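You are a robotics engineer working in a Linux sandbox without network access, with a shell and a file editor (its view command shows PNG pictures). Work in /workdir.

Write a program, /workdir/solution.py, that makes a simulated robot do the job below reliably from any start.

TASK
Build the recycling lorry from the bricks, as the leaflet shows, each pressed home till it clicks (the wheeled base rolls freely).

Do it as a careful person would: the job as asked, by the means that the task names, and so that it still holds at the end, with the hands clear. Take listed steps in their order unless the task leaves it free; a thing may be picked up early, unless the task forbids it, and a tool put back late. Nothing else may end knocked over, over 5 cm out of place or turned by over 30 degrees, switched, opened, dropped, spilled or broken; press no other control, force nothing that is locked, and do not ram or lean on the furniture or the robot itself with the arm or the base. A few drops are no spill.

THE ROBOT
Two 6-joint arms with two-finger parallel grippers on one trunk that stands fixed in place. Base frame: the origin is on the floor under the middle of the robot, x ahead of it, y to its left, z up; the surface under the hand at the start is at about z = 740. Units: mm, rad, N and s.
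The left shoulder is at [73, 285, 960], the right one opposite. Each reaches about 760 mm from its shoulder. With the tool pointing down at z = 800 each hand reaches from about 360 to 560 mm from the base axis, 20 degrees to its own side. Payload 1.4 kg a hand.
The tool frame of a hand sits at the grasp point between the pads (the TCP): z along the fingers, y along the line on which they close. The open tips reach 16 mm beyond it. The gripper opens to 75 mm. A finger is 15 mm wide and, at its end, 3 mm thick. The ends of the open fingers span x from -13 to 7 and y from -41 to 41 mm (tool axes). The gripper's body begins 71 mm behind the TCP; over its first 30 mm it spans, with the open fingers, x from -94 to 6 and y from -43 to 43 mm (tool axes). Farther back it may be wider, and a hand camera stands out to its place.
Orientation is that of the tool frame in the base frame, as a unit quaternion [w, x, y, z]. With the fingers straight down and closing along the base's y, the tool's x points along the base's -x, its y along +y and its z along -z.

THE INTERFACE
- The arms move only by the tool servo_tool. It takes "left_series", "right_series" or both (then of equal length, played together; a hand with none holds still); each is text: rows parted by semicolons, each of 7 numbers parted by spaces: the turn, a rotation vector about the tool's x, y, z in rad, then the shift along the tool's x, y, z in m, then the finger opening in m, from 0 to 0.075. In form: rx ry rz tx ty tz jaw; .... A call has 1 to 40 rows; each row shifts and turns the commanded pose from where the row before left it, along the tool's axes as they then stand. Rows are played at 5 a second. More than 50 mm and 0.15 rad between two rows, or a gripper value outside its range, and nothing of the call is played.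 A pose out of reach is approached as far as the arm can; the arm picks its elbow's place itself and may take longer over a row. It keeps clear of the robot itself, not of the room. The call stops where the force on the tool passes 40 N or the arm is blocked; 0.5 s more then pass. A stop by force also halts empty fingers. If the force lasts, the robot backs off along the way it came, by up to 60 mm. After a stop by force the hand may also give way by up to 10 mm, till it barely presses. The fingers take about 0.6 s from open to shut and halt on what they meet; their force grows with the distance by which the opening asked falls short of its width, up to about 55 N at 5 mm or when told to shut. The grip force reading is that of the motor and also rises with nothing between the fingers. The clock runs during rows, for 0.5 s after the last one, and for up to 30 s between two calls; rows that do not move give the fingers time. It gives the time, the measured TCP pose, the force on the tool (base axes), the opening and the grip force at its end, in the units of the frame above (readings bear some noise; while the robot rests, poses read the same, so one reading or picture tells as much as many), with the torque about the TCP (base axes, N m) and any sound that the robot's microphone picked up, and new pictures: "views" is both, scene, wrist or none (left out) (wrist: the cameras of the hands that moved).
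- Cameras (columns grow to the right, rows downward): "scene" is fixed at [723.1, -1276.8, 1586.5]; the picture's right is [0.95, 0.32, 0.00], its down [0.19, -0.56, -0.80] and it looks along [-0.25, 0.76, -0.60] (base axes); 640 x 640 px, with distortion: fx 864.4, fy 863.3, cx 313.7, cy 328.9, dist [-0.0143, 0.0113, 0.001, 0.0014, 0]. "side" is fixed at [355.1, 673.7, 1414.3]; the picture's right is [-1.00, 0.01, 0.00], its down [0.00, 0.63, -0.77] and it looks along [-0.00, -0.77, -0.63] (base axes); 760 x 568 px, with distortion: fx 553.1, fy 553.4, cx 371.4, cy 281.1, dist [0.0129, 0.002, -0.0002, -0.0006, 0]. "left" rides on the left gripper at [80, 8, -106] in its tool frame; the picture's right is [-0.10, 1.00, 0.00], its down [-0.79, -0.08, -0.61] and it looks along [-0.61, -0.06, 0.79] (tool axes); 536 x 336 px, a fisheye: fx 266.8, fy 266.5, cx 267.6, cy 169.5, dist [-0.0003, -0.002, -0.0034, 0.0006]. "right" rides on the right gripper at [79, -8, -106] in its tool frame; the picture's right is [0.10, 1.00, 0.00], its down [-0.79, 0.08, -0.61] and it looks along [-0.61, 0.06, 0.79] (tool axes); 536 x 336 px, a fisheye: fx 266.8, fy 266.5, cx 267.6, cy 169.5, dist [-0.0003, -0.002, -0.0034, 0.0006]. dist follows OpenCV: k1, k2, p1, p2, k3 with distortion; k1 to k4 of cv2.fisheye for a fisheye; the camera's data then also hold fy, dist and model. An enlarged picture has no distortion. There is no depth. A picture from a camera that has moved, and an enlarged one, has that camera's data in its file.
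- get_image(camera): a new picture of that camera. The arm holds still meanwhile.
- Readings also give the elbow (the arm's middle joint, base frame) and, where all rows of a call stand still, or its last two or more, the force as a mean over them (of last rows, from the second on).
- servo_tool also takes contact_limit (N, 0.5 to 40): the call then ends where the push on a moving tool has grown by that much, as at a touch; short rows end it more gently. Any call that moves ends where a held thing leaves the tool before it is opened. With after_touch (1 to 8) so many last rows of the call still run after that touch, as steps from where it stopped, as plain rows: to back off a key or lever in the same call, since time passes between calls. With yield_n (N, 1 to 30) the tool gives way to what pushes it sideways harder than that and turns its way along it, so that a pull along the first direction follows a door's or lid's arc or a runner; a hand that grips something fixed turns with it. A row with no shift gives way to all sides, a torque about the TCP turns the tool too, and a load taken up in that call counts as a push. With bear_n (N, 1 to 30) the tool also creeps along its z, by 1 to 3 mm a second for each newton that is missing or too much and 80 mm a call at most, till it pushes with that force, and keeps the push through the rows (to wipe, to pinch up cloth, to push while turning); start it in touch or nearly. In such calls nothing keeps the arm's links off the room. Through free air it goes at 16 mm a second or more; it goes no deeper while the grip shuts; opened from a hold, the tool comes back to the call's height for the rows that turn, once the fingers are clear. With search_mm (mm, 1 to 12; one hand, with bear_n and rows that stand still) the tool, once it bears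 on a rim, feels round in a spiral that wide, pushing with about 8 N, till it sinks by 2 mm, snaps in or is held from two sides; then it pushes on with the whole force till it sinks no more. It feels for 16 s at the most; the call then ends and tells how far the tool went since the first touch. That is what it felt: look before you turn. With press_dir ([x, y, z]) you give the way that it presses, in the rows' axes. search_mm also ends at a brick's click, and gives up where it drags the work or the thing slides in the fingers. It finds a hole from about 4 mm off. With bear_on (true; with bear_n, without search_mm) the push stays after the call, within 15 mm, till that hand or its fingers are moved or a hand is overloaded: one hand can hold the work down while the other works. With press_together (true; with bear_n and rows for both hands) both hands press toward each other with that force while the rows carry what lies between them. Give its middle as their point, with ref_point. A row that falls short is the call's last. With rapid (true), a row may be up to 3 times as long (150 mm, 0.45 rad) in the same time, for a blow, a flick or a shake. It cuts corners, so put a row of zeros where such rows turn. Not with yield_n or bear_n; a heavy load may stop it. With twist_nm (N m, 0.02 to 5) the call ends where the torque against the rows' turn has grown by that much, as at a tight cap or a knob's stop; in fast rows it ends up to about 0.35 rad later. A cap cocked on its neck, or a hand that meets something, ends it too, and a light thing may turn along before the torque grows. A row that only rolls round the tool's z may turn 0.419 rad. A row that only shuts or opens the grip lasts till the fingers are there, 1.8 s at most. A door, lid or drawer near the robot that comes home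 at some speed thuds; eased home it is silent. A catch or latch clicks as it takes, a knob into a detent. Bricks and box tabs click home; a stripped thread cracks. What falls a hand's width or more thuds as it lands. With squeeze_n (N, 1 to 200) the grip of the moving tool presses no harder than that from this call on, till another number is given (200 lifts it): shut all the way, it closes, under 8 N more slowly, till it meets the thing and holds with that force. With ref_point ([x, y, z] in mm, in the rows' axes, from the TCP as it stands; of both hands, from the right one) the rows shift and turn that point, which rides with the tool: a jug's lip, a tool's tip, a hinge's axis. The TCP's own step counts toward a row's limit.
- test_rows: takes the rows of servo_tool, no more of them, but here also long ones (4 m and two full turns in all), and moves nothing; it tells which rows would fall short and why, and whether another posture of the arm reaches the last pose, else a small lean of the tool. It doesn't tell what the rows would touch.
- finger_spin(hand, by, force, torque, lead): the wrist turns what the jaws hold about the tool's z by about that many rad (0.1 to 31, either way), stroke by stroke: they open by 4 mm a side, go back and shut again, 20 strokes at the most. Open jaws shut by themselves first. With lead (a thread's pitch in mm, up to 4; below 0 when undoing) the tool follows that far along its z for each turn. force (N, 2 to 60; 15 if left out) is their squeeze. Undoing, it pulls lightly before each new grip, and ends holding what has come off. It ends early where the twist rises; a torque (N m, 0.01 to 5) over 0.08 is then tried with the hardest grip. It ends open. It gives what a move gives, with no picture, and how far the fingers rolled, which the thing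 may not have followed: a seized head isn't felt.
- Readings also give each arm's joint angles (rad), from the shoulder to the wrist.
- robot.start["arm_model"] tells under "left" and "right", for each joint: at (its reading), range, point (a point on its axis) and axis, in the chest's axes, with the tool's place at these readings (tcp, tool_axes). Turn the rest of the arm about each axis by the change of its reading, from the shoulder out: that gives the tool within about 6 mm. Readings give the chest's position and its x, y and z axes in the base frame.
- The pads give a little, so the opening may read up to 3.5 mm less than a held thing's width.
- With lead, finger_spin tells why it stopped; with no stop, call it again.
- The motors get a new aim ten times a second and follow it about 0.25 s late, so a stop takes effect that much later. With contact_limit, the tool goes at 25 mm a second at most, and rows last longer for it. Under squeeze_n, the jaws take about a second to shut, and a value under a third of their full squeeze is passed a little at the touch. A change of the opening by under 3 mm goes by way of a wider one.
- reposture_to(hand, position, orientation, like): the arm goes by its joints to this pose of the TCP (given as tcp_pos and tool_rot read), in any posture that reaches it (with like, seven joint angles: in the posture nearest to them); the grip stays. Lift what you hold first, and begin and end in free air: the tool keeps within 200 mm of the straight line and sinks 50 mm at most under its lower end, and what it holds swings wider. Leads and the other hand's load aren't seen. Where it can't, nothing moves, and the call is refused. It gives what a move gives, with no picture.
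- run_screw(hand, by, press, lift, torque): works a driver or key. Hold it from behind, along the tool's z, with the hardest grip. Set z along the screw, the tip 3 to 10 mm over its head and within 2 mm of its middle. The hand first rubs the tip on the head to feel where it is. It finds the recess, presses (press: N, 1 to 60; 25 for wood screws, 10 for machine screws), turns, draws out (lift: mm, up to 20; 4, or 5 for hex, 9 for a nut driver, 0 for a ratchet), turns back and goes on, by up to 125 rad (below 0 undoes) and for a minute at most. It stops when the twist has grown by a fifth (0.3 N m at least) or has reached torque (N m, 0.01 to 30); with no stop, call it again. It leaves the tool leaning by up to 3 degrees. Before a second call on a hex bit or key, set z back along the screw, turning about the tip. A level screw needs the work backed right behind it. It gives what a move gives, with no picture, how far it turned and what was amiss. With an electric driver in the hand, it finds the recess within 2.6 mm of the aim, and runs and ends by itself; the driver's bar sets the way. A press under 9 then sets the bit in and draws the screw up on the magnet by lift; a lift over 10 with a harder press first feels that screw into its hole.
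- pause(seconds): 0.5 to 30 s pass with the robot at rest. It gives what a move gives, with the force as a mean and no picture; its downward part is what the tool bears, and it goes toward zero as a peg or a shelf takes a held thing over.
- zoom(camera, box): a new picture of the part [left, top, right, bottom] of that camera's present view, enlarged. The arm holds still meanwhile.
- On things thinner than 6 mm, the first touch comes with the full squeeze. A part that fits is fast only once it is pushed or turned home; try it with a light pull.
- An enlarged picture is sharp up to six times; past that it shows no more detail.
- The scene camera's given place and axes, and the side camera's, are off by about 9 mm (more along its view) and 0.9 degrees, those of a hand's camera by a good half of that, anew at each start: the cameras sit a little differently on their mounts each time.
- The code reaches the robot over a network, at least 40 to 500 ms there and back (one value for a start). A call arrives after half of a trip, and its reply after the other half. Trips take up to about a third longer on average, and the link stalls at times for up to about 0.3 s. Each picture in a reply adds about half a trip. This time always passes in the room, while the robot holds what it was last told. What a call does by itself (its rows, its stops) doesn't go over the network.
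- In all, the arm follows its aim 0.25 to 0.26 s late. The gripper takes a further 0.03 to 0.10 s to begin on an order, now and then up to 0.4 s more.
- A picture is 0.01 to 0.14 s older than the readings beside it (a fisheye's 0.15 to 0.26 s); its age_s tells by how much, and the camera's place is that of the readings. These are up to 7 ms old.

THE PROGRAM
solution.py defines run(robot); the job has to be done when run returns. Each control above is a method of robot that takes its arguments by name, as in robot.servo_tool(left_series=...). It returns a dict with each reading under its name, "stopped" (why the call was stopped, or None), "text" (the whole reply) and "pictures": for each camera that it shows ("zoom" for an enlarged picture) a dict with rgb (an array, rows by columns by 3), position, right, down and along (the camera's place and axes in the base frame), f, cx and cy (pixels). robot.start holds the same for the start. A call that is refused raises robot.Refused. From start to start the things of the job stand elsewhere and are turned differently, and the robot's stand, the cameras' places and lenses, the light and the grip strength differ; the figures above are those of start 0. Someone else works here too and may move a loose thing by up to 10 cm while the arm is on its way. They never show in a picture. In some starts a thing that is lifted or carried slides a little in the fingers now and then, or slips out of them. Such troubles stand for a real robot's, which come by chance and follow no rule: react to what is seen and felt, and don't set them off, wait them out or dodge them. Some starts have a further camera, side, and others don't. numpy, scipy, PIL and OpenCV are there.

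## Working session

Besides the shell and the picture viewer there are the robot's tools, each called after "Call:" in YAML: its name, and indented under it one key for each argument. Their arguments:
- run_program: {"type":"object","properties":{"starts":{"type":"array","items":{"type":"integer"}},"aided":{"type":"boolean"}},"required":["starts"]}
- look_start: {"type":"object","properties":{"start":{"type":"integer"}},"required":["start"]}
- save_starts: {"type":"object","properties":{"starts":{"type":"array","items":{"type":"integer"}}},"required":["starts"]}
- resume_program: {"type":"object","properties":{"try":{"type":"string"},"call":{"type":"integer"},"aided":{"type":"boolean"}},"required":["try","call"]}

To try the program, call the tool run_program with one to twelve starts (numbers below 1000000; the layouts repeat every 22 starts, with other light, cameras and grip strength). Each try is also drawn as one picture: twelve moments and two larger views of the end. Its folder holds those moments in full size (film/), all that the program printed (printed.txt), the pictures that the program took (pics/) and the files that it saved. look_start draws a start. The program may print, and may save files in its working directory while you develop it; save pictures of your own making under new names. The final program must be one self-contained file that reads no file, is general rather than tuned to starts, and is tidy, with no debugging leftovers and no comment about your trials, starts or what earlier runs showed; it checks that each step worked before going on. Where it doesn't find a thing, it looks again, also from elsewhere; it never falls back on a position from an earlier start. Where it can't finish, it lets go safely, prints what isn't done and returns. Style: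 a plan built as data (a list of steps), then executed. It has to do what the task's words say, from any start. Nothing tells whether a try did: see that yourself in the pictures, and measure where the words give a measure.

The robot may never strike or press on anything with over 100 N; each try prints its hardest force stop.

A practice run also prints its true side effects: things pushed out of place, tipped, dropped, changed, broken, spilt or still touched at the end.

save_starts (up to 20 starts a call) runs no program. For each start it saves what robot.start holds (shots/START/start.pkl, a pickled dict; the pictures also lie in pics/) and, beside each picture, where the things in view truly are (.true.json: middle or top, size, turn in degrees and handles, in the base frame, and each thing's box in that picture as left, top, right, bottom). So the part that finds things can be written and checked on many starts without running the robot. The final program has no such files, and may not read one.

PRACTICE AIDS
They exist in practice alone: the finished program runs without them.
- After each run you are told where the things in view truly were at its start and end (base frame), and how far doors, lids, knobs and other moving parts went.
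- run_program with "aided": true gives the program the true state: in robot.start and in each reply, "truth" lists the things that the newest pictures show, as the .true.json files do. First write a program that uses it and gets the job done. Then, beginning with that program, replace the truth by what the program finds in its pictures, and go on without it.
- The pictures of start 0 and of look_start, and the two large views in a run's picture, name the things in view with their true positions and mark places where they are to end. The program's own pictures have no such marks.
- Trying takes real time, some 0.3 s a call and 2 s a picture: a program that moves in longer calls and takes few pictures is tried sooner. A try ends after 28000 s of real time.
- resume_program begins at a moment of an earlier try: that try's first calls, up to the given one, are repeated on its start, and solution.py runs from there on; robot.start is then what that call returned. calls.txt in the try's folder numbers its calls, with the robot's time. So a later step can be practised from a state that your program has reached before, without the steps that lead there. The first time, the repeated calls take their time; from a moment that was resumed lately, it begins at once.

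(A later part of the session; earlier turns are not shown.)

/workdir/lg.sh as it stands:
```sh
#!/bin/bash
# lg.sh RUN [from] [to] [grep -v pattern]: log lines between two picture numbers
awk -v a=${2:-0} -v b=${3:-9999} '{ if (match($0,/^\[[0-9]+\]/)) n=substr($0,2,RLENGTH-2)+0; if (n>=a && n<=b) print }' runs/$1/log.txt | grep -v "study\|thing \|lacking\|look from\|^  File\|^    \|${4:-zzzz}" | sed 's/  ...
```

View /workdir/v/a.png

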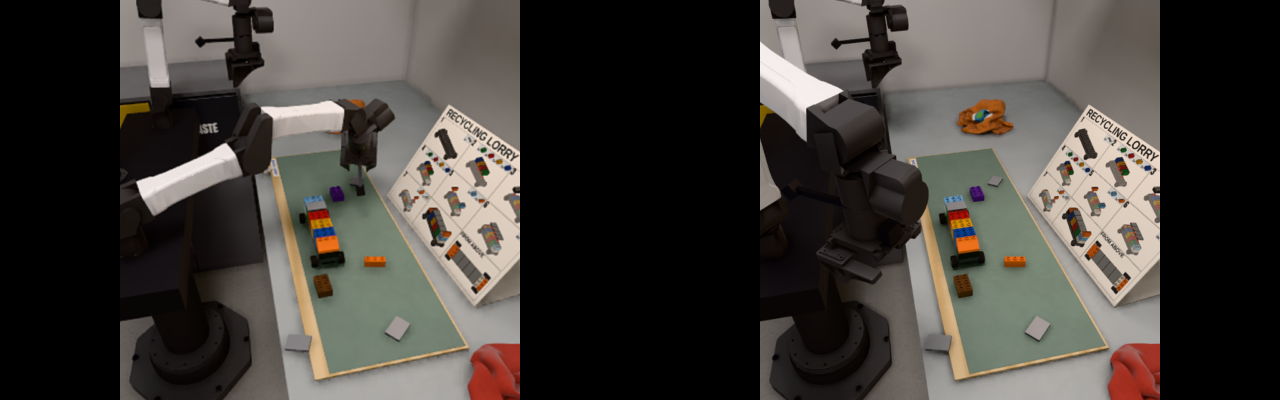

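```bash
cd /workdir; W=175 ./lg.sh 032_start167 0 9999 'cmp\|slots\|trim' | awk '/===== orange bar/{p=1} p' | sed 's/drift.*gauges/g/' | head -50; grep "=====" runs/032_start167/log.txt | awk '{print $3,$4,$NF}' | tr '\n' ';'; tail -2 runs/032_start167/log.txt
```

```text
[243] ===== orange bar 88.0 76.80000000000001 [539.3 -367.2 748.9] yaw 133.9 up [-0. 0.] cpu 191 wall 4209
[243] direct 0.0
[244] sight 14 0.88 [-2.38 1.98 -0.38] [-0.2 0.4 0.]
[244] rings 0.84 72 0.76
[245] watch 0.75 [0.16 -0.13 0.55] [-0.1 0. -0.]
[245] at grip [-1.35 -1.07 -1.06] force [-3.2 0.5 0.2]
[246] held 0.73 [-0.45 1.69 -1.2] [0.2 -1.2 -0.2] opening 46.8
[246] tips [1.43 0.06 5.89] lean -13
[249] peck [0.67 2.73 1.36] [0.4 0.2 -0.1] level [1.66 0.5] rolled -0.6 g [] F [0.7 -0.5 4.2]
[250] pressed 14 0 False [0.72 2.71 1.49] [0.4 -0. -0.1] F [-1. -1.6 1.6]
[251] pressed 18 0 False [0.65 2.65 1.14] [0.5 -0.4 -0.] F [0.4 1. 3.8]
[252] pressed 22 8 False [1.68 2.64 3.1] [0.5 -1. -0.1] F [0.4 0.5 4.]
[253] pressed 26 10 False [0.79 2.62 1.29] [0.4 -1.2 -0.] F [0.5 0.4 4.5]
[254] sight 6 0.73 [-2.51 1.37 0.99] [0.2 -0.2 -0.2]
[254] DONE home False 17 off berth [-49.94 7.19 2.34] [0.4 -0.3 0.5]
[255] sight 14 0.81 [3.25 -0.55 -1.76] [0.2 -0.5 0.2]
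[256] sight 5 0.0 [-0.55 0.08 5.47] [-7.3 -6.8 -4.9]
[257] sight 30 0.0 [-3.18 0.78 -15.67] [1.7 0.3 1.1]
[257] TROUBLE the orange bar is not where it was
[257] bumps -0.01 [36. 50. 43.] [23.5 38. 31.]
[257] direct inf
[257] shift with left 1.5 1.8 width 48.0 64.0 tool z [0.62 0. -0.79]
[258] sight 14 0.8 [-0.15 0.07 -1.77] [0.5 1.1 0.2]
[258] rings 0.9 72 0.59
[258] robot: ['stopped in row 9 (left hand): the force on the tool passed its limit at 40 N (the readings are from after the stop); the commanded pose is now the measured one'
[258] reset [-1.66 6.17 3.15] [-0.8 -0.5 0.1]
[258] TROUBLE the left arm stopped: stopped in row 9 (left hand): the force on the tool passed its limit at 40 N (the readings are from after the stop); the commanded pose is 
[258] direct inf
[258] shift with left 2.7 5.1 width 48.0 64.0 tool z [0.82 0. -0.57]
[259] sight 14 0.81 [0.11 -1.48 1.22] [-0.4 0.2 0.]
[259] rings 0.79 72 0.65
[260] watch 0.71 [-0.56 -0.23 -0.42] [0.4 -0.3 0.1]
[260] at grip [0.27 0.07 0.38] force [1.2 0.8 -0.1]
[261] held 0.75 [-0.04 -0.27 0.03] [-0.6 -0.3 -0.4] opening 47.0
[261] put 2.2 [385.5 66. 749.] yaw 30.0 up [0. 0.]
[261] direct 0.0
[262] sight 14 0.89 [-3.48 -4.07 -0.02] [0.5 -0.7 -1.]
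[262] rings 0.85 72 0.79
[263] watch 0.79 [-0.23 1.75 0.45] [0.1 -0.1 0.3]
[263] at grip [3.25 -1.6 -0.46] force [-0.6 -1.2 0.6]
[264] watch 0.81 [0.13 -0.55 0.22] [0.1 -0.1 0.2]
[264] at grip [-0.35 0.93 -0.19] force [1. 0.3 0.6]
[265] held 0.73 [-0.28 1.08 -0.89] [0.2 3. -0.6] opening 46.8
[265] tips [-0.59 -0.08 6.44] lean 14
[266] Traceback (most recent call last):
RuntimeError: wall time

During handling of the above exception, another exception occurred:

Traceback (most recent call last):
green brick 1293;red brick 1479;yellow brick 1657;blue brick 1740;white brick 1935;black brick 2109;green brick 2365;red brick 2559;yellow brick 2789;blue brick 2937;light blue 3027;orange slope 3332;grey tile 3562;grey tile 3732;grey tile 3896;grey tile 3995;white plate 4079;orange bar 4209;
[266] end cpu 212 wall 4504 rss 178
```

```bash
cd /workdir; W=175 ./lg.sh 032_start158 0 9999 'cmp\|slots\|trim' | awk '/===== orange bar/{p=1} p' | sed 's/drift.*gauges/g/' | head -70; grep "=====" runs/032_start158/log.txt | awk '{print $3,$4,$NF}' | tr '\n' ';'; grep "study.*bar" runs/032_start158/log.txt | cut -c1-150
```

```text
[221] ===== orange bar 88.0 76.80000000000001 [396.9 -561.8 748.8] yaw 37.5 up [14.3 -55.5] cpu 166 wall 4004
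[221] direct inf
[221] TROUBLE no way was found to take the orange bar
[221] bumps 0.01 [142. 133. 128.] [140. 132.5 127.]
[221] direct inf
[221] TROUBLE no way was found to take the orange bar
[221] rings -0.43 72 0.19
[221] direct inf
[221] TROUBLE no way was found to take the orange bar
[221] rings -0.61 72 0.19
[221] direct inf
[221] TROUBLE no way was found to take the orange bar
[221] bumps 0.0 [128. 120. 113.] [130.5 122. 116.5]
[221] direct inf
[221] TROUBLE no way was found to take the orange bar
[221] rings -0.44 72 0.17
[221] direct inf
[221] TROUBLE no way was found to take the orange bar
[221] rings -0.61 72 0.21
[221] direct inf
[221] TROUBLE no way was found to take the orange bar
[221] bumps -0.0 [128. 122. 116.] [137.5 129.5 125.]
[221] direct inf
[221] TROUBLE no way was found to take the orange bar
[221] rings -0.44 72 0.18
[221] direct inf
[221] TROUBLE no way was found to take the orange bar
[221] rings -0.61 72 0.21
[221] Traceback (most recent call last):
RuntimeError: wall time

During handling of the above exception, another exception occurred:

Traceback (most recent call last):
RuntimeError: wall time

[221] end cpu 290 wall 4500 rss 179
green brick 881;red brick 1176;yellow brick 1271;blue brick 1392;white brick 1459;black brick 1851;green brick 2063;red brick 2212;yellow brick 2594;blue brick 2687;light blue 2777;orange slope 2961;grey tile 3170;grey tile 3313;grey tile 3490;grey tile 3651;white plate 3912;orange bar 4004;[0]   study 0.76 bar orange 0.86 78 1.0 True [ 394.9 -563.1  748.9] yaw 87.9 up [ 14.8 -55.3] [4.26 0.25]
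[0]   study 0.66 bar orange 0.7 54 1.0 True [ 390.9 -563.   757.5] yaw 35.2 up [ 13.7 -55.6] [0.44 1.46]
[221]   study 0.59 bar orange 0.81 53 1.0 True [ 395.4 -561.4  748.9] yaw 21.8 up [ 14.7 -55.4] [10.58  6.65]
[221]   study 0.72 bar orange 0.86 77 1.0 True [ 397.  -561.5  749.3] yaw 78.8 up [ 14.5 -55.4] [2.97 0.23]
[221]   study 0.61 bar orange 0.69 53 1.0 False [ 393.9 -562.2  758.9] yaw 39.9 up [ 13.9 -55.5] [4.53 2.56]
[221]   study 1.02 bar orange 0.86 78 1.0 True [ 399.8 -564.1  749. ] yaw 94.5 up [ 14.6 -55.4] [5.46 0.4 ]
[221]   study 0.53 bar orange 0.82 54 1.0 True [ 396.5 -561.9  749.7] yaw 46.4 up [ 14.7 -55.4] [8.36 5.39]
[221]   study 0.74 bar orange 0.85 77 1.0 True [ 398.  -563.2  749.9] yaw 89.6 up [ 14.5 -55.4] [2.91 0.2 ]
[221]   study 0.58 bar orange 0.64 46 1.0 False [ 400.4 -562.4  749.2] yaw 129.5 up [ 14.3 -55.5] [4.3  2.21]
[221]   study 1.03 bar orange 0.86 78 1.0 True [ 399.7 -563.7  748.8] yaw 93.5 up [ 14.6 -55.4] [5.34 0.37]
[221]   study 0.56 bar orange 0.81 52 1.0 True [ 396.6 -562.1  749.8] yaw 59.3 up [ 14.6 -55.4] [8.82 5.89]
[221]   study 0.76 bar orange 0.85 76 1.0 True [ 398.2 -563.2  749.4] yaw 97.5 up [ 14.5 -55.4] [2.66 0.26]
[221]   study 0.58 bar orange 0.65 48 1.0 False [ 400.2 -561.5  749.2] yaw 130.7 up [ 14.4 -55.5] [3.62 2.  ]
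[221]   study 1.07 bar orange 0.86 78 1.0 True [ 400.1 -563.3  750.2] yaw 94.3 up [ 14.6 -55.4] [5.65 0.38]
[221]   study 0.6 bar orange 0.62 31 1.0 False [ 623.5 -233.8  789.2] yaw -163.4 up [-15.5  55. ] [0.38 4.83]
```

```bash
cd /workdir; ls; wc -l src/*
```

```text
__pycache__
base.py
build.sh
dev.py
dm.py
err0.pkl
err11.pkl
err119.pkl
err14.pkl
err4.pkl
exp
last.sh
lg.sh
mont.py
old
p1.py
p2.py
p3.py
pecks.txt
pics
plot.py
q1.py
runs
shots
solution.py
src
src_v1
src_v2
src_v3
src_v4
src_v5
src_v6
start0
t1.pkl
t1.py
t10.py
t11.py
t2.py
t20.py
t21.py
t22.py
t23.py
t24.py
t25.py
t26.py
t27.py
t28.py
t29.py
t3.py
t30.py
t31.py
t32.py
t33.py
t34.py
t35.py
t36.py
t37.py
t38.py
t4.py
t40.py
t41.py
t42.py
t43.py
t44.py
t45.py
t46.py
t47.py
t48.py
t49.py
t5.py
t50.py
t51.py
t52.py
t53.py
t54.py
t55.py
t56.py
t57.py
t58.py
t59.py
t6.py
t60.py
t61.py
t7.py
t8.py
t9.py
v
    97 src/a_geom.py
   118 src/b_shapes.py
   203 src/c_view.py
    69 src/d_chain.py
   290 src/e_arm.py
    90 src/f_spot.py
   140 src/g_identify.py
   266 src/h_world.py
   180 src/i_plan.py
   201 src/j_survey.py
   226 src/k_handle.py
   203 src/l_seat.py
   229 src/m_build.py
    38 src/z_main.py
  2350 total
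```

```bash
cd /workdir; cat src/e_arm.py
```

```text
# ------------------------------------------------------------------ an arm, its hand and its camera

STIFFNESS = np.array([80, 80, 80, 10, 10, 10]) * 1e3  # N mm per rad of each joint
DEAD_BAND = np.array([11, 18, -18, 14, 10, 12]) / 1e3  # rad in which friction holds each joint
TIP = np.array([3.0, 0.0, 16.0])  # the point between the fingertips, in the tool's frame
WIDE = 75.0
DOWN = np.diag([-1.0, 1.0, -1.0])
PLINTH = (0, 0, 0, 150, 449, 851)  # the box on which the trunk stands, as the arms keep clear of it
PLINTH_SCREEN = (0, 0, 0, 168, 449, 868)  # and as it may stand in a camera's way
PLINTH_BODY = prism([(-168, 0), (168, 0), (168, 868), (-168, 868)], 898, spacing=500)
HAND_BALLS = np.array([(-18, 30, -53, 49), (-18, -30, -53, 49), (-93, 51, -53, 20),
                       (-93, -51, -53, 20), (77, 0, -135, 37)])  # x, y, z and radius


class Trouble(Exception):
    """A step did not work out."""


class Missing(Trouble):
    """A thing has been sought everywhere in vain."""


class Link:
    """Calls the robot, and keeps count of the parts that it has heard click home."""

    def __init__(self, robot):
        self.robot, self.start = robot, robot.start
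        self.clicks = 0  # less the pops of parts that came loose again

    def call(self, tool, **arguments):
        if time.time() - T0 > 4500: raise RuntimeError('wall time')  #DBG
        try:
            reply = getattr(self.robot, tool)(**arguments)
        except self.robot.Refused as refusal:
            raise Trouble(f'{tool} was refused: {refusal}') from refusal
        if notes(reply['text']) and (tool == 'servo_tool' or 'heard' in reply['text']): note('    robot:', notes(reply['text']))  #DBG
        heard = ' '.join(re.findall('heard: .*', reply['text']))
        self.clicks += heard.count('click') - heard.count('pop')
        return reply


def hand_pose(tip, yaw=0.0, lean=0.0, roll=0.0):
    """The tool with its fingertips at a place, heading along yaw and leaning out that way."""
    axes = turn(Z * yaw) @ turn(X * roll) @ turn(-Y * lean) @ DOWN
    return pose(np.asarray(tip) - axes @ TIP, axes)


def hand_points(opening):
    """Points on the fingers, the gripper's body and the camera, in the tool's frame."""
    points = []
    for z, thickness in ((16, 3), (7, 4.5), (-2, 6), (-12, 8), (-25, 11), (-38, 14)):
        for x in np.linspace(z - 17, 6.5, 2 + (16 - z) // 16):
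            points += [(x, side * (opening / 2 + out), z) for side in (-1, 1) for out in (0, thickness)]
    points += itertools.product((-94, -60, -27, 6), (-43, -15, 15, 43), (-52,))
    points += itertools.product((-94, 6), (-60, 60), (-100,))
    points += itertools.product((73, 87, 101), (-22, 0, 22), (-107, -135))
    return np.array(points, float)


def finger_screens(opening):
    """The fingers and the gripper's body as solids in the tool's frame, to mask them in pictures."""
    solids = [[(1, 0, 0, -6.5), (0, 0, 1, -16), (-1, 0, 1, -17), (0, 0, -1, -75),
               (0, -side, 0, opening / 2), (0, side, 0.22, -opening / 2 - 6.5)] for side in (-1, 1)]
    solids.append([(1, 0, 0, -8), (0, 0, 1, 66), (0, 1, 0, -65), (0, -1, 0, -65),
                   (-1, 0, 0, -95), (0, 0, -1, -100)])
    solids = [planes / length(planes[:, :3])[:, None] for planes in np.array(solids, float)]
    return Body(np.zeros((0, 4, 3)), solids, np.zeros((0, 3)))


def camera_pose(picture):
    axes = np.c_[picture['right'], picture['down'], picture['along']]
    return pose(picture['position'], Rotation.from_matrix(axes).as_matrix())


class Arm:
    """Moves one arm in true poses; `errors` tells how they differ from its readings."""

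    def __init__(self, link, side):
        self.link, self.side, start = link, side, link.start
        self.chain = Chain(start['arm_model'][side], np.array(start['chest position']))
        self.sign = np.sign(self.chain.foot[1])
        self.errors = np.zeros(21)  # the mount's shift and turn, joint offsets, play, camera's turn
        self.sight = np.zeros(3)  # how far the camera sits from its given place
        self.jaw, self.trims = WIDE, 0
        self.command = self._reading(start)
        self._take(start)
        self.lens = start['pictures'][side]
        self.mount = inverse(self.command) @ camera_pose(self.lens)
        self._map_sight()

    def _reading(self, reply):
        w, x, y, z = reply[self.side + '_tool_rot']
        return pose(reply[self.side + '_tcp_pos'], Rotation.from_quat([x, y, z, w]).as_matrix())

    def _take(self, reply):
        self.reading = self._reading(reply)
        self.angles, self.aim = self.chain.solve(np.array([self.reading, self.command]))[0]
        self.strain = np.tanh((self.aim - self.angles) / 0.003)
        self.opening = reply[self.side + '_opening']
        self.force = np.array(reply[self.side + '_contact_force'])  #DBG

    # ---- true poses and joint readings

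    @property
    def base(self):
        foot = pose(self.chain.foot)
        return nudged(foot, self.errors[:6]) @ inverse(foot)

    @property
    def eye(self):
        """The camera's pose in the tool's frame."""
        return pose(TIP, turn(self.errors[18:])) @ pose(self.sight - TIP) @ self.mount

    @property
    def tool(self):
        return self.tool_at(self.angles, self.strain)

    @property
    def camera(self):
        return self.tool @ self.eye

    @property
    def aimed(self):
        return self.tool_at(self.aim)

    def tool_at(self, angles, strain=0.0):
        return self.base @ self.chain.links(angles + self.errors[6:12] + self.errors[12:18] * strain)[0]

    def solve(self, tools):
        angles, room = self.chain.solve(inverse(self.base) @ tools)
        return angles - self.errors[6:12], room

    def clearance(self, angles):
        """For each set of joint angles how far the hand stays from the robot's plinth."""
        middles = carried(self.chain.tools(angles), HAND_BALLS[:, :3])
        return (box_gap(middles, PLINTH) - HAND_BALLS[:, 3]).min(axis=1)

    # ---- moving

    def _rows(self, aims, command):
        """The rows that lead through the joint aims, and the commanded pose after each."""
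        rows, commands = [], []
        for angles in aims:
            goal = self.chain.links(np.clip(angles, *(self.chain.limits + [0.01, -0.01]).T))[0]
            step = difference(command, goal)
            for left in range(int(max(length(step[:3]) / 48, length(step[3:]) / 0.145)) + 1, 0, -1):
                step = difference(command, goal) / left
                step = np.r_[step[:3].round(1), step[3:].round(4)]
                command = nudged(command, step)
                rows.append(' '.join(f'{v:.4f}' for v in (*step[3:], *step[:3] / 1e3, self.jaw / 1e3)))
                commands.append(command)
        return rows, commands

    def play(self, aims, jaw=None):
        """Plays joint aims, one a row."""
        self.jaw = self.jaw if jaw is None else float(np.clip(jaw, 0, WIDE))
        rows, commands = self._rows(aims, self.command)
        for first in range(0, len(rows), 40):
            reply = self.link.call('servo_tool', **{self.side + '_series': ';'.join(rows[first:first + 40])})
            self.command = commands[:first + 40][-1]
            self._take(reply)
            halted = reply['stopped'] or ('out of reach' in reply['text'] and 'out of reach')
            if halted or length(self.reading[:3, 3] - self.command[:3, 3]) > 28:
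                note('    reset', sd(difference(self.command, self.reading)))  #DBG
                self.command, self.trims = self.reading, 0
                self._take(reply)
                raise Trouble(f'the {self.side} arm stopped: {halted or "it is far off its aim"}')

    def allows(self, aims):
        """Whether the robot can take these joint aims without meeting itself; the way there is not judged."""
        command, rows = self.command, []
        for angles in (*np.linspace(self.aim, aims[0], 4)[1:-1], *aims):
            goal = self.chain.links(angles)[0]
            step, command = difference(command, goal), goal
            rows.append(' '.join(f'{v:.5f}' for v in (*step[3:], *step[:3] / 1e3, self.jaw / 1e3)))
        text = self.link.call('test_rows', **{self.side + '_series': ';'.join(rows)})['text']
        if 'fall short' in text: note('  refused', ' '.join(notes(text))[:150])  #DBG
        return not re.search(r'fall short: [^(]*[3-9]', text)

    def swing(self, start, end):
        """Poses along the way between two poses on which all joints turn evenly."""
        first, last = self.solve(np.array([start, end]))[0]
        count = int(max(np.abs(last - first) / [0.09, 0.11, 0.11, 0.13, 0.13, 0.13])) + 1
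        return [self.tool_at(first + (last - first) * k / count) for k in range(count + 1)]

    def swaying(self, tools, swings):
        """Joint aims along a path that swing about it, by so many dead bands in each row.

        The swings keep the joints slipping, so that their friction leaves no offset."""
        path = self.solve(np.array(tools))[0]
        aims = path + np.outer(swings * (-1) ** np.arange(len(path)), DEAD_BAND)
        cramped = self.clearance(aims) < np.minimum(self.clearance(path), 7)
        return list(np.where(cramped[:, None], path, aims))

    def easing(self, tool, drop=0.0):
        """Joint aims that sink onto a pose and then swing about it less and less."""
        heights = drop * np.linspace(1, 0, 1 + int(np.ceil(drop / 8)))[1:] ** 1.5
        swings = np.r_[np.full(len(heights), 1.3), np.linspace(1.4, 0, 14)]
        return self.swaying([shifted(tool, Z * z) for z in (*heights, *[0] * 14)], swings)

    def landing(self, tool, drop):
        """Joint aims that sink, swinging less and less, till the fingertips bear on what is at a pose."""
        heights = np.r_[np.arange(drop - 8, 9, -8), np.linspace(7, 3, 20)]
        swings = np.minimum(np.linspace(0.07 * len(heights), 0, len(heights)), 1.4)
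        aims = self.swaying([shifted(tool, Z * z) for z in heights], swings)
        return aims + [self.pushing(self.solve(tool)[0], -Z * 3.5, apply(tool, TIP))] * 2

    def trim(self):
        """After easing in free air: takes up what lies between the command and the readings."""
        offset = difference(self.command, self.reading)
        self.trims = self.trims + 1 if length(offset[:3]) < 5 else 0
        note('    trim', sd(offset))  #DBG
        self.command = nudged(self.command, offset * np.clip(1 / (self.trims + 0.5), 0.1, 1))
        self.aim = self.chain.solve(self.command)[0]

    def pushing(self, angles, force, place):
        """The aim at which the arm, held at these angles, puts this force on that place."""
        jacobian = self.chain.jacobian(angles + self.errors[6:12], apply(inverse(self.base), place))
        return angles + jacobian[:3].T @ force / STIFFNESS

    # ---- looking

    def pixel(self, points):
        """Where points in the camera's frame lie in its whole fisheye picture."""
        off_axis = np.arctan2(length(points[..., :2]), points[..., 2])[..., None]
        off_axis = off_axis * np.polyval([*self.lens['dist'][::-1], 1], off_axis ** 2)
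        focal = [self.lens['f'], self.lens['fy']]
        return off_axis * unit(points[..., :2]) * focal + [self.lens['cx'], self.lens['cy']]

    def _map_sight(self):
        """Notes for every fourth pixel how far (rad) it is from the open hand or the picture's rim."""
        rows, columns = np.indices(np.array(self.lens['rgb'].shape[:2]) // 4) * 4 + 2
        spokes = (np.dstack([columns, rows]).reshape(-1, 2) - [self.lens['cx'], self.lens['cy']]) / self.lens['f']
        rays = np.c_[unit(spokes) * np.sin(length(spokes))[:, None], np.cos(length(spokes))]
        free = ~finger_screens(WIDE).hides(apply(self.eye, 400 * rays), self.eye[:3, 3], 2.0)
        free = (free & (rays[:, 2] > 0.5)).reshape(rows.shape).astype(np.uint8)
        self._sight_map = cv2.distanceTransform(np.pad(free, 1), cv2.DIST_L2, 5) * 4 / self.lens['f']

    def sees(self, points):
        """For points in the camera's frame: the radius (mm) about each that the open hand leaves in view."""
        cells = np.clip(self.pixel(points) // 4 + 1, 0, np.array(self._sight_map.shape[::-1]) - 1).astype(int)
        return self._sight_map[cells[..., 1], cells[..., 0]] * length(points)

    def look(self, place, radius):
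        """An enlarged picture of a ball about a true place."""
        point = apply(inverse(self.camera), place)
        size = np.array(self.lens['rgb'].shape[1::-1])
        half = round(min(self.lens['f'] * np.arctan2(radius, length(point)), size[1] / 2))
        middle = np.clip(self.pixel(point), half, size - half).round()
        box = [int(v) for v in (*(middle - half), *(middle + half))]
        picture = self.link.call('zoom', camera=self.side, box=box)['pictures']['zoom']
        view = View(picture)
        view.arm, view.strain = self, self.strain
        view.angles = self.chain.solve(camera_pose(picture) @ inverse(self.mount))[0]
        view.screens.append((finger_screens(self.opening).moved(inverse(self.eye)), 1.5))
        return view

    def camera_of(self, view):
        return self.tool_at(view.angles, view.strain) @ self.eye

    def look_at_tips(self):
        return self.look(apply(self.tool, TIP), 55)

    def fit_tips(self, views):
        """Sets the camera's place from the open fingertips, which are dark in every view."""
        greys = [cv2.GaussianBlur(view.rgb.max(axis=2).astype(np.float32), (0, 0), 1) for view in views]
        grey = np.max([grey / np.percentile(grey, 70) for grey in greys], axis=0)
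        _, labels, stats, _ = cv2.connectedComponentsWithStats((grey < 0.55).astype(np.uint8))
        dark = np.argwhere((labels > 0) & (stats[labels, cv2.CC_STAT_AREA] > 3000))[:, ::-1]
        view, tool, rays = views[0], inverse(self.eye), []
        for side in (-1, 1):
            tip = np.array([6.0, side * (self.opening / 2 + 1.2), 16.0])
            expected = view.project(apply(tool, tip))
            onward = unit(expected - view.project(apply(tool, tip - [6, 0, 8])))
            pixels = dark[length(dark - expected) < 110]
            if not len(pixels):
                return False
            ahead = pixels @ onward
            end = pixels[ahead > ahead.max() - 5].mean(axis=0)
            rays.append(view.rays(end + onward * (ahead.max() - end @ onward)))
        span = tool[:3, 1] * (self.opening + 2.4)
        ends = np.linalg.lstsq(np.c_[-rays[0], rays[1]], span, rcond=None)[0][:, None] * rays
        sight = self.sight + [6, 0, 16] - apply(self.eye, ends.mean(axis=0))
        if length(ends[1] - ends[0] - span) > 2.0 or length(sight) > 20:
            return False
        self.sight = sight
        self._map_sight()
        return True
```

```bash
cd /workdir; cat src/l_seat.py
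```

```text
# ------------------------------------------------------------------ pressing a part home

RESTING = 4.55  # how far above its seat a part stands while it rests on the studs
STRAIN = 0.168  # rad by which a joint may be strained in pressing
PRESSES = ((35, 0), (35, 11), (35, 15))  # force (N) and rocking (mm) of each try
BAR_PRESSES = ((14, 0), (18, 0), (22, 8), (26, 10), (30, 12))  # beyond the axle more would tip the lorry

PUSHES, BAR_PUSHES = (23, 29, 35), (13, 17, 21)  # forces (N) for the bare fingertips


def bearable(arm, angles, force, spot):
    """As much of a downward force as the joints can give."""
    return min(force, STRAIN / abs(arm.pushing(angles, -Z, spot) - angles).max())


def pressing(arm, lorry, part, seat, force, rocking):
    """Joint aims that press a gripped part down once and ease off; rocking moves the push about."""
    narrow = part.shape == 'bar'
    spot = apply(lorry, seat[:3, 3] - 4 * X * narrow)
    onward = np.sign(lorry[:3, 0] @ (spot - arm.camera[:3, 3]))
    force = bearable(arm, arm.angles, force, spot)
    pushes = [(share * force, 0, 0) for share in (0.3, 0.55, 0.85, 1)]
    for x, y in ((1, 0), (0, 1.3), (-0.8, 0), (0, -1.3), (1, 0)) * bool(rocking):
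        pushes += [(force, rocking * x * (0.25 if narrow else 1), rocking * y)] * 2
    pushes += [(share * force, 0, 0) for share in (1, 1, 0.6, 0.33)] + [(5, -5, 0), (3, -5, 0)]
    return [arm.pushing(arm.angles, -Z * push, spot + lorry[:3, :2] @ [onward * (5 + x), y])
            for push, x, y in pushes]


def neighbour_side(base, seat):
    """+1 or -1 if a part stands right before or behind a seat on its level, else 0."""
    for other in base.load:
        gap = other.seat[:3, 3] - seat[:3, 3]
        if abs(gap[0]) < 33 and gap[2] < 1 < gap[2] + SIZES[other.shape][2]:
            return np.sign(gap[0])
    return 0


class Seating:
    """Sets a held part on its studs and presses it home, watching both in one picture.

    The drift is by how much parts land off their aim; it is learned from each miss."""

    def __init__(self, world, arm, thing, held, seat, drift):
        self.world, self.arm, self.thing, self.base = world, arm, thing, world.base
        self.held, self.seat, self.drift = held, seat, drift
        self.aside = -X * neighbour_side(self.base, seat)
        self.tall = self.aside.any() and SIZES[thing.shape][2] > 10
        self.lorry = self.base.frame  # as last seen; the base's own frame stays level
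        self.clicks, self.stops = arm.link.clicks, 0
        self.gauges = []  # by how much the part has seemed too far away, whenever it lay on the studs
        self.engaged = False  # whether the studs may hold the part, so that it must not be lifted

    @property
    def home(self):
        """Whether it has clicked; while a part before it has not, the click may have been that one's."""
        clicks = self.arm.link.clicks
        return clicks > len(self.base.load) or (clicks > self.clicks and self.miss[2] < 2)

    @property
    def spot(self):
        return apply(self.base.frame, self.seat[:3, 3])

    @property
    def ray(self):
        """The line of sight to the seat along the lorry's axes, for each mm of height."""
        ray = self.lorry[:3, :3].T @ (self.spot - self.arm.camera[:3, 3])
        return ray / ray[2]

    @property
    def bias(self):
        """From where the part seems to be to where it is, along the lorry's axes."""
        return self.ray * np.clip(np.median(self.gauges or [0]), -2.6, 2.6)

    @property
    def miss(self):
        """From the seat to the part, along the lorry's axes."""
        part = self.arm.tool @ self.held @ pose(axes=self.seat[:3, :3].T)
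        return difference(self.lorry @ pose(self.seat[:3, 3] - self.bias), part)

    def tool_at(self, aside, height, across=0.0):
        spot = self.base.frame @ pose(self.seat[:3, 3] - self.bias + self.aside * aside + [0, across, height])
        return nudged(spot, -self.drift) @ pose(axes=self.seat[:3, :3]) @ inverse(self.held)

    def play(self, aims):
        """Moves; a stop is no matter so long as the part stays in the hand."""
        try:
            self.arm.play(aims)
        except Trouble:
            self.stops += 1
            note('    stop', self.stops)  #DBG
            self.arm.play([self.arm.pushing(self.arm.angles, -Z * 3, self.spot)] * 3)
            if self.stops > 5 or self.arm.opening < 8:
                raise

    def compare(self, guess, spans=(6, 3.6, 1.6, 1.6 * DEG), recount=False):
        """Sees the part and the lorry anew; unless studs are recounted, within half a stud."""
        arm, thing, base = self.arm, self.thing, self.base
        part, goal = middle_of(thing.shape, arm.tool @ self.held), middle_of(thing.shape, guess @ self.seat)
        view = arm.look((part + goal) / 2 + 8 * unit((arm.camera[:3, 3] - goal) * [1, 1, 0]),
                        57 + length(part - goal) / 3)
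        view.screens.append((base.body.moved(inverse(arm.camera) @ base.frame), 1.0))
        seen, score = find_held(view, thing, self.held)
        view.screens[-1] = (thing.body.moved(seen), 1.0)
        lorry, lorry_score = view.track(base.body, inverse(arm.camera) @ guess, spans)
        if recount:
            lorry, lorry_score = best_slot(view, base, lorry, 40)
        show(view, [(base.body, lorry)], f'cmp {score:.2f} {lorry_score:.2f}', (thing.body, seen))  #DBG
        keep(view, dict(shape=thing.shape, seen=seen, score=score, load=[(p.shape, p.seat, p.colour) for p in base.load], lorry=lorry, lorry_score=lorry_score, guess=inverse(arm.camera) @ guess, held=inverse(arm.eye) @ self.held, seat=self.seat, eye=arm.eye, spans=spans))  #DBG
        note('    cmp', round(score, 2), round(lorry_score, 2), 'held', sd(difference(self.held, arm.eye @ seen)), 'lorry', sd(difference(guess @ pose(self.seat[:3, 3]), arm.camera @ lorry @ pose(self.seat[:3, 3]))))  #DBG
        self.held = arm.eye @ seen
        if lorry_score < 0.42:
            base.lost = True
            raise Trouble('the lorry is not where it was')
        self.follow(arm.camera @ lorry)

    def follow(self, lorry):
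        self.lorry, level = lorry, self.base.frame
        self.base.frame = nudged(level, difference(level, lorry) * [1, 1, 0, 0, 0, 1])

    def check_hold(self):
        """The fingers must stand well up, have enough of the part and not reach below it."""
        tips = apply(inverse(self.held), hand_points(48)[:8])[:, 2].min()
        lean = -np.arcsin(self.held[0, 2])
        if not (-2.0 < tips < max(SIZES[self.thing.shape][2] - 7, 5) and -10 * DEG < lean < 36 * DEG):
            raise Trouble(f'{self.thing} has slid too far in the fingers')

    def approach(self):
        """Brings the part to just above its seat, a little off its neighbour."""
        arm, above = self.arm, 42 if self.tall else 30
        self.check_hold()
        load = apply(self.held, CORNERS * SIZES[self.thing.shape])
        arm.play(way(self.world, arm, self.tool_at(7, above), load, [self.thing]))
        self.compare(self.base.frame, (7, 7, 3, 3 * DEG), recount=True)
        self.base.frame = self.lorry
        self.check_hold()
        for drop in (above - 13, 0, 0, 0):
            arm.play(arm.easing(self.tool_at(7, 13), drop))
            arm.trim()
            if arm.trims > 2:
                break
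        self.compare(self.base.frame)
        self.base.frame = self.lorry

    def peck(self, lift, across):
        """Sets the part down lightly, so far to one side of its seat.

        Tells whether it may have found the studs, and what the miss teaches."""
        arm, aimed, fade = self.arm, self.base.frame, np.linspace(1, 0, 28)
        aims = [arm.solve(self.tool_at(3, 13))[0]] * 2 if lift else []
        path = [self.tool_at((1 + 3 * self.tall) * share ** 2, 6.2 + 3.8 * share, across) for share in fade]
        touch = arm.pushing(arm.solve(self.tool_at(0, RESTING, across))[0], -Z * 5, self.spot)
        self.play(aims + arm.swaying(path, 1.5 * fade) + [touch] * 2)
        self.compare(aimed @ pose(-1.5 * self.aside))
        miss, rolled = self.miss, difference(aimed, self.lorry)[0]
        astray = abs(miss[1]) > 1.3 and 1.5 < miss[2] < 6
        if astray:
            self.gauges.append(self.bias[2] + RESTING - miss[2])
        lesson = miss + np.r_[self.ray * np.clip(RESTING - self.miss[2], -1, 1) - Y * across, 0, 0, 0]
        note('  peck', sd(miss), 'level', lesson[:2], 'rolled', round(rolled, 1), 'drift', sd(self.drift), 'gauges', np.array(self.gauges[-3:]), 'F', arm.force)  #DBG
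        off = min(length(miss[:2]), length(lesson[:2] + [0, across]))
        found = miss[2] < 5.6 and off < (1.5 if miss[2] < 4.0 else 1.0) or miss[2] < 2.5 and off < 4
        lesson[0] += rolled * (rolled * self.aside[0] < -1.5)
        limits = np.array([2, 2, 0, 0.02, 0.02, 0.02])
        return found and not astray, np.clip(lesson, -limits, limits)

    def drive(self):
        """Presses till the click. Tells whether the part has gone onto the studs at all."""
        arm, narrow, self.engaged = self.arm, self.thing.shape == 'bar', True
        for force, rocking in BAR_PRESSES if narrow else PRESSES:
            lorry = inverse(arm.tool) @ self.lorry @ pose(Z * max(self.miss[2], 0) / 2)
            self.play(pressing(arm, self.base.frame, self.thing, self.seat, force, rocking))
            self.follow(arm.tool @ lorry)
            if arm.link.clicks <= len(self.base.load):
                self.compare(self.lorry, (3, 1.2, 2.4, 0))
            note('  pressed', force, rocking, self.home, sd(self.miss), 'F', arm.force)  #DBG
            if self.home or (rocking and self.miss[2] < 1.5):
                break
            astray = length(self.miss[:2]) > 1.0 or (narrow and force > 15 and self.miss[2] > 3.8)
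            if self.miss[2] > 3.2 and (rocking or astray):
                self.engaged = False
                break
        return self.engaged

    def finish(self):
        """Pecks at the seat till the part has gone onto its studs.

        How far a small part is from the camera is hard to see, so it is first set down beside its studs."""
        self.approach()
        small, high = self.thing.shape not in ('brick', 'slope'), 0
        for attempt in range(30):
            gauging = small and not self.gauges and attempt < 4
            found, lesson = self.peck(attempt > 0, 2.3 * gauging)
            if self.home or (found and self.drive()):
                return
            self.check_hold()
            self.drift += 0.35 * lesson
            high = high + 1 if self.miss[2] > 7.3 else 0
            if high > 5:
                break
        raise Trouble(f'{self.thing} does not find its studs')
```

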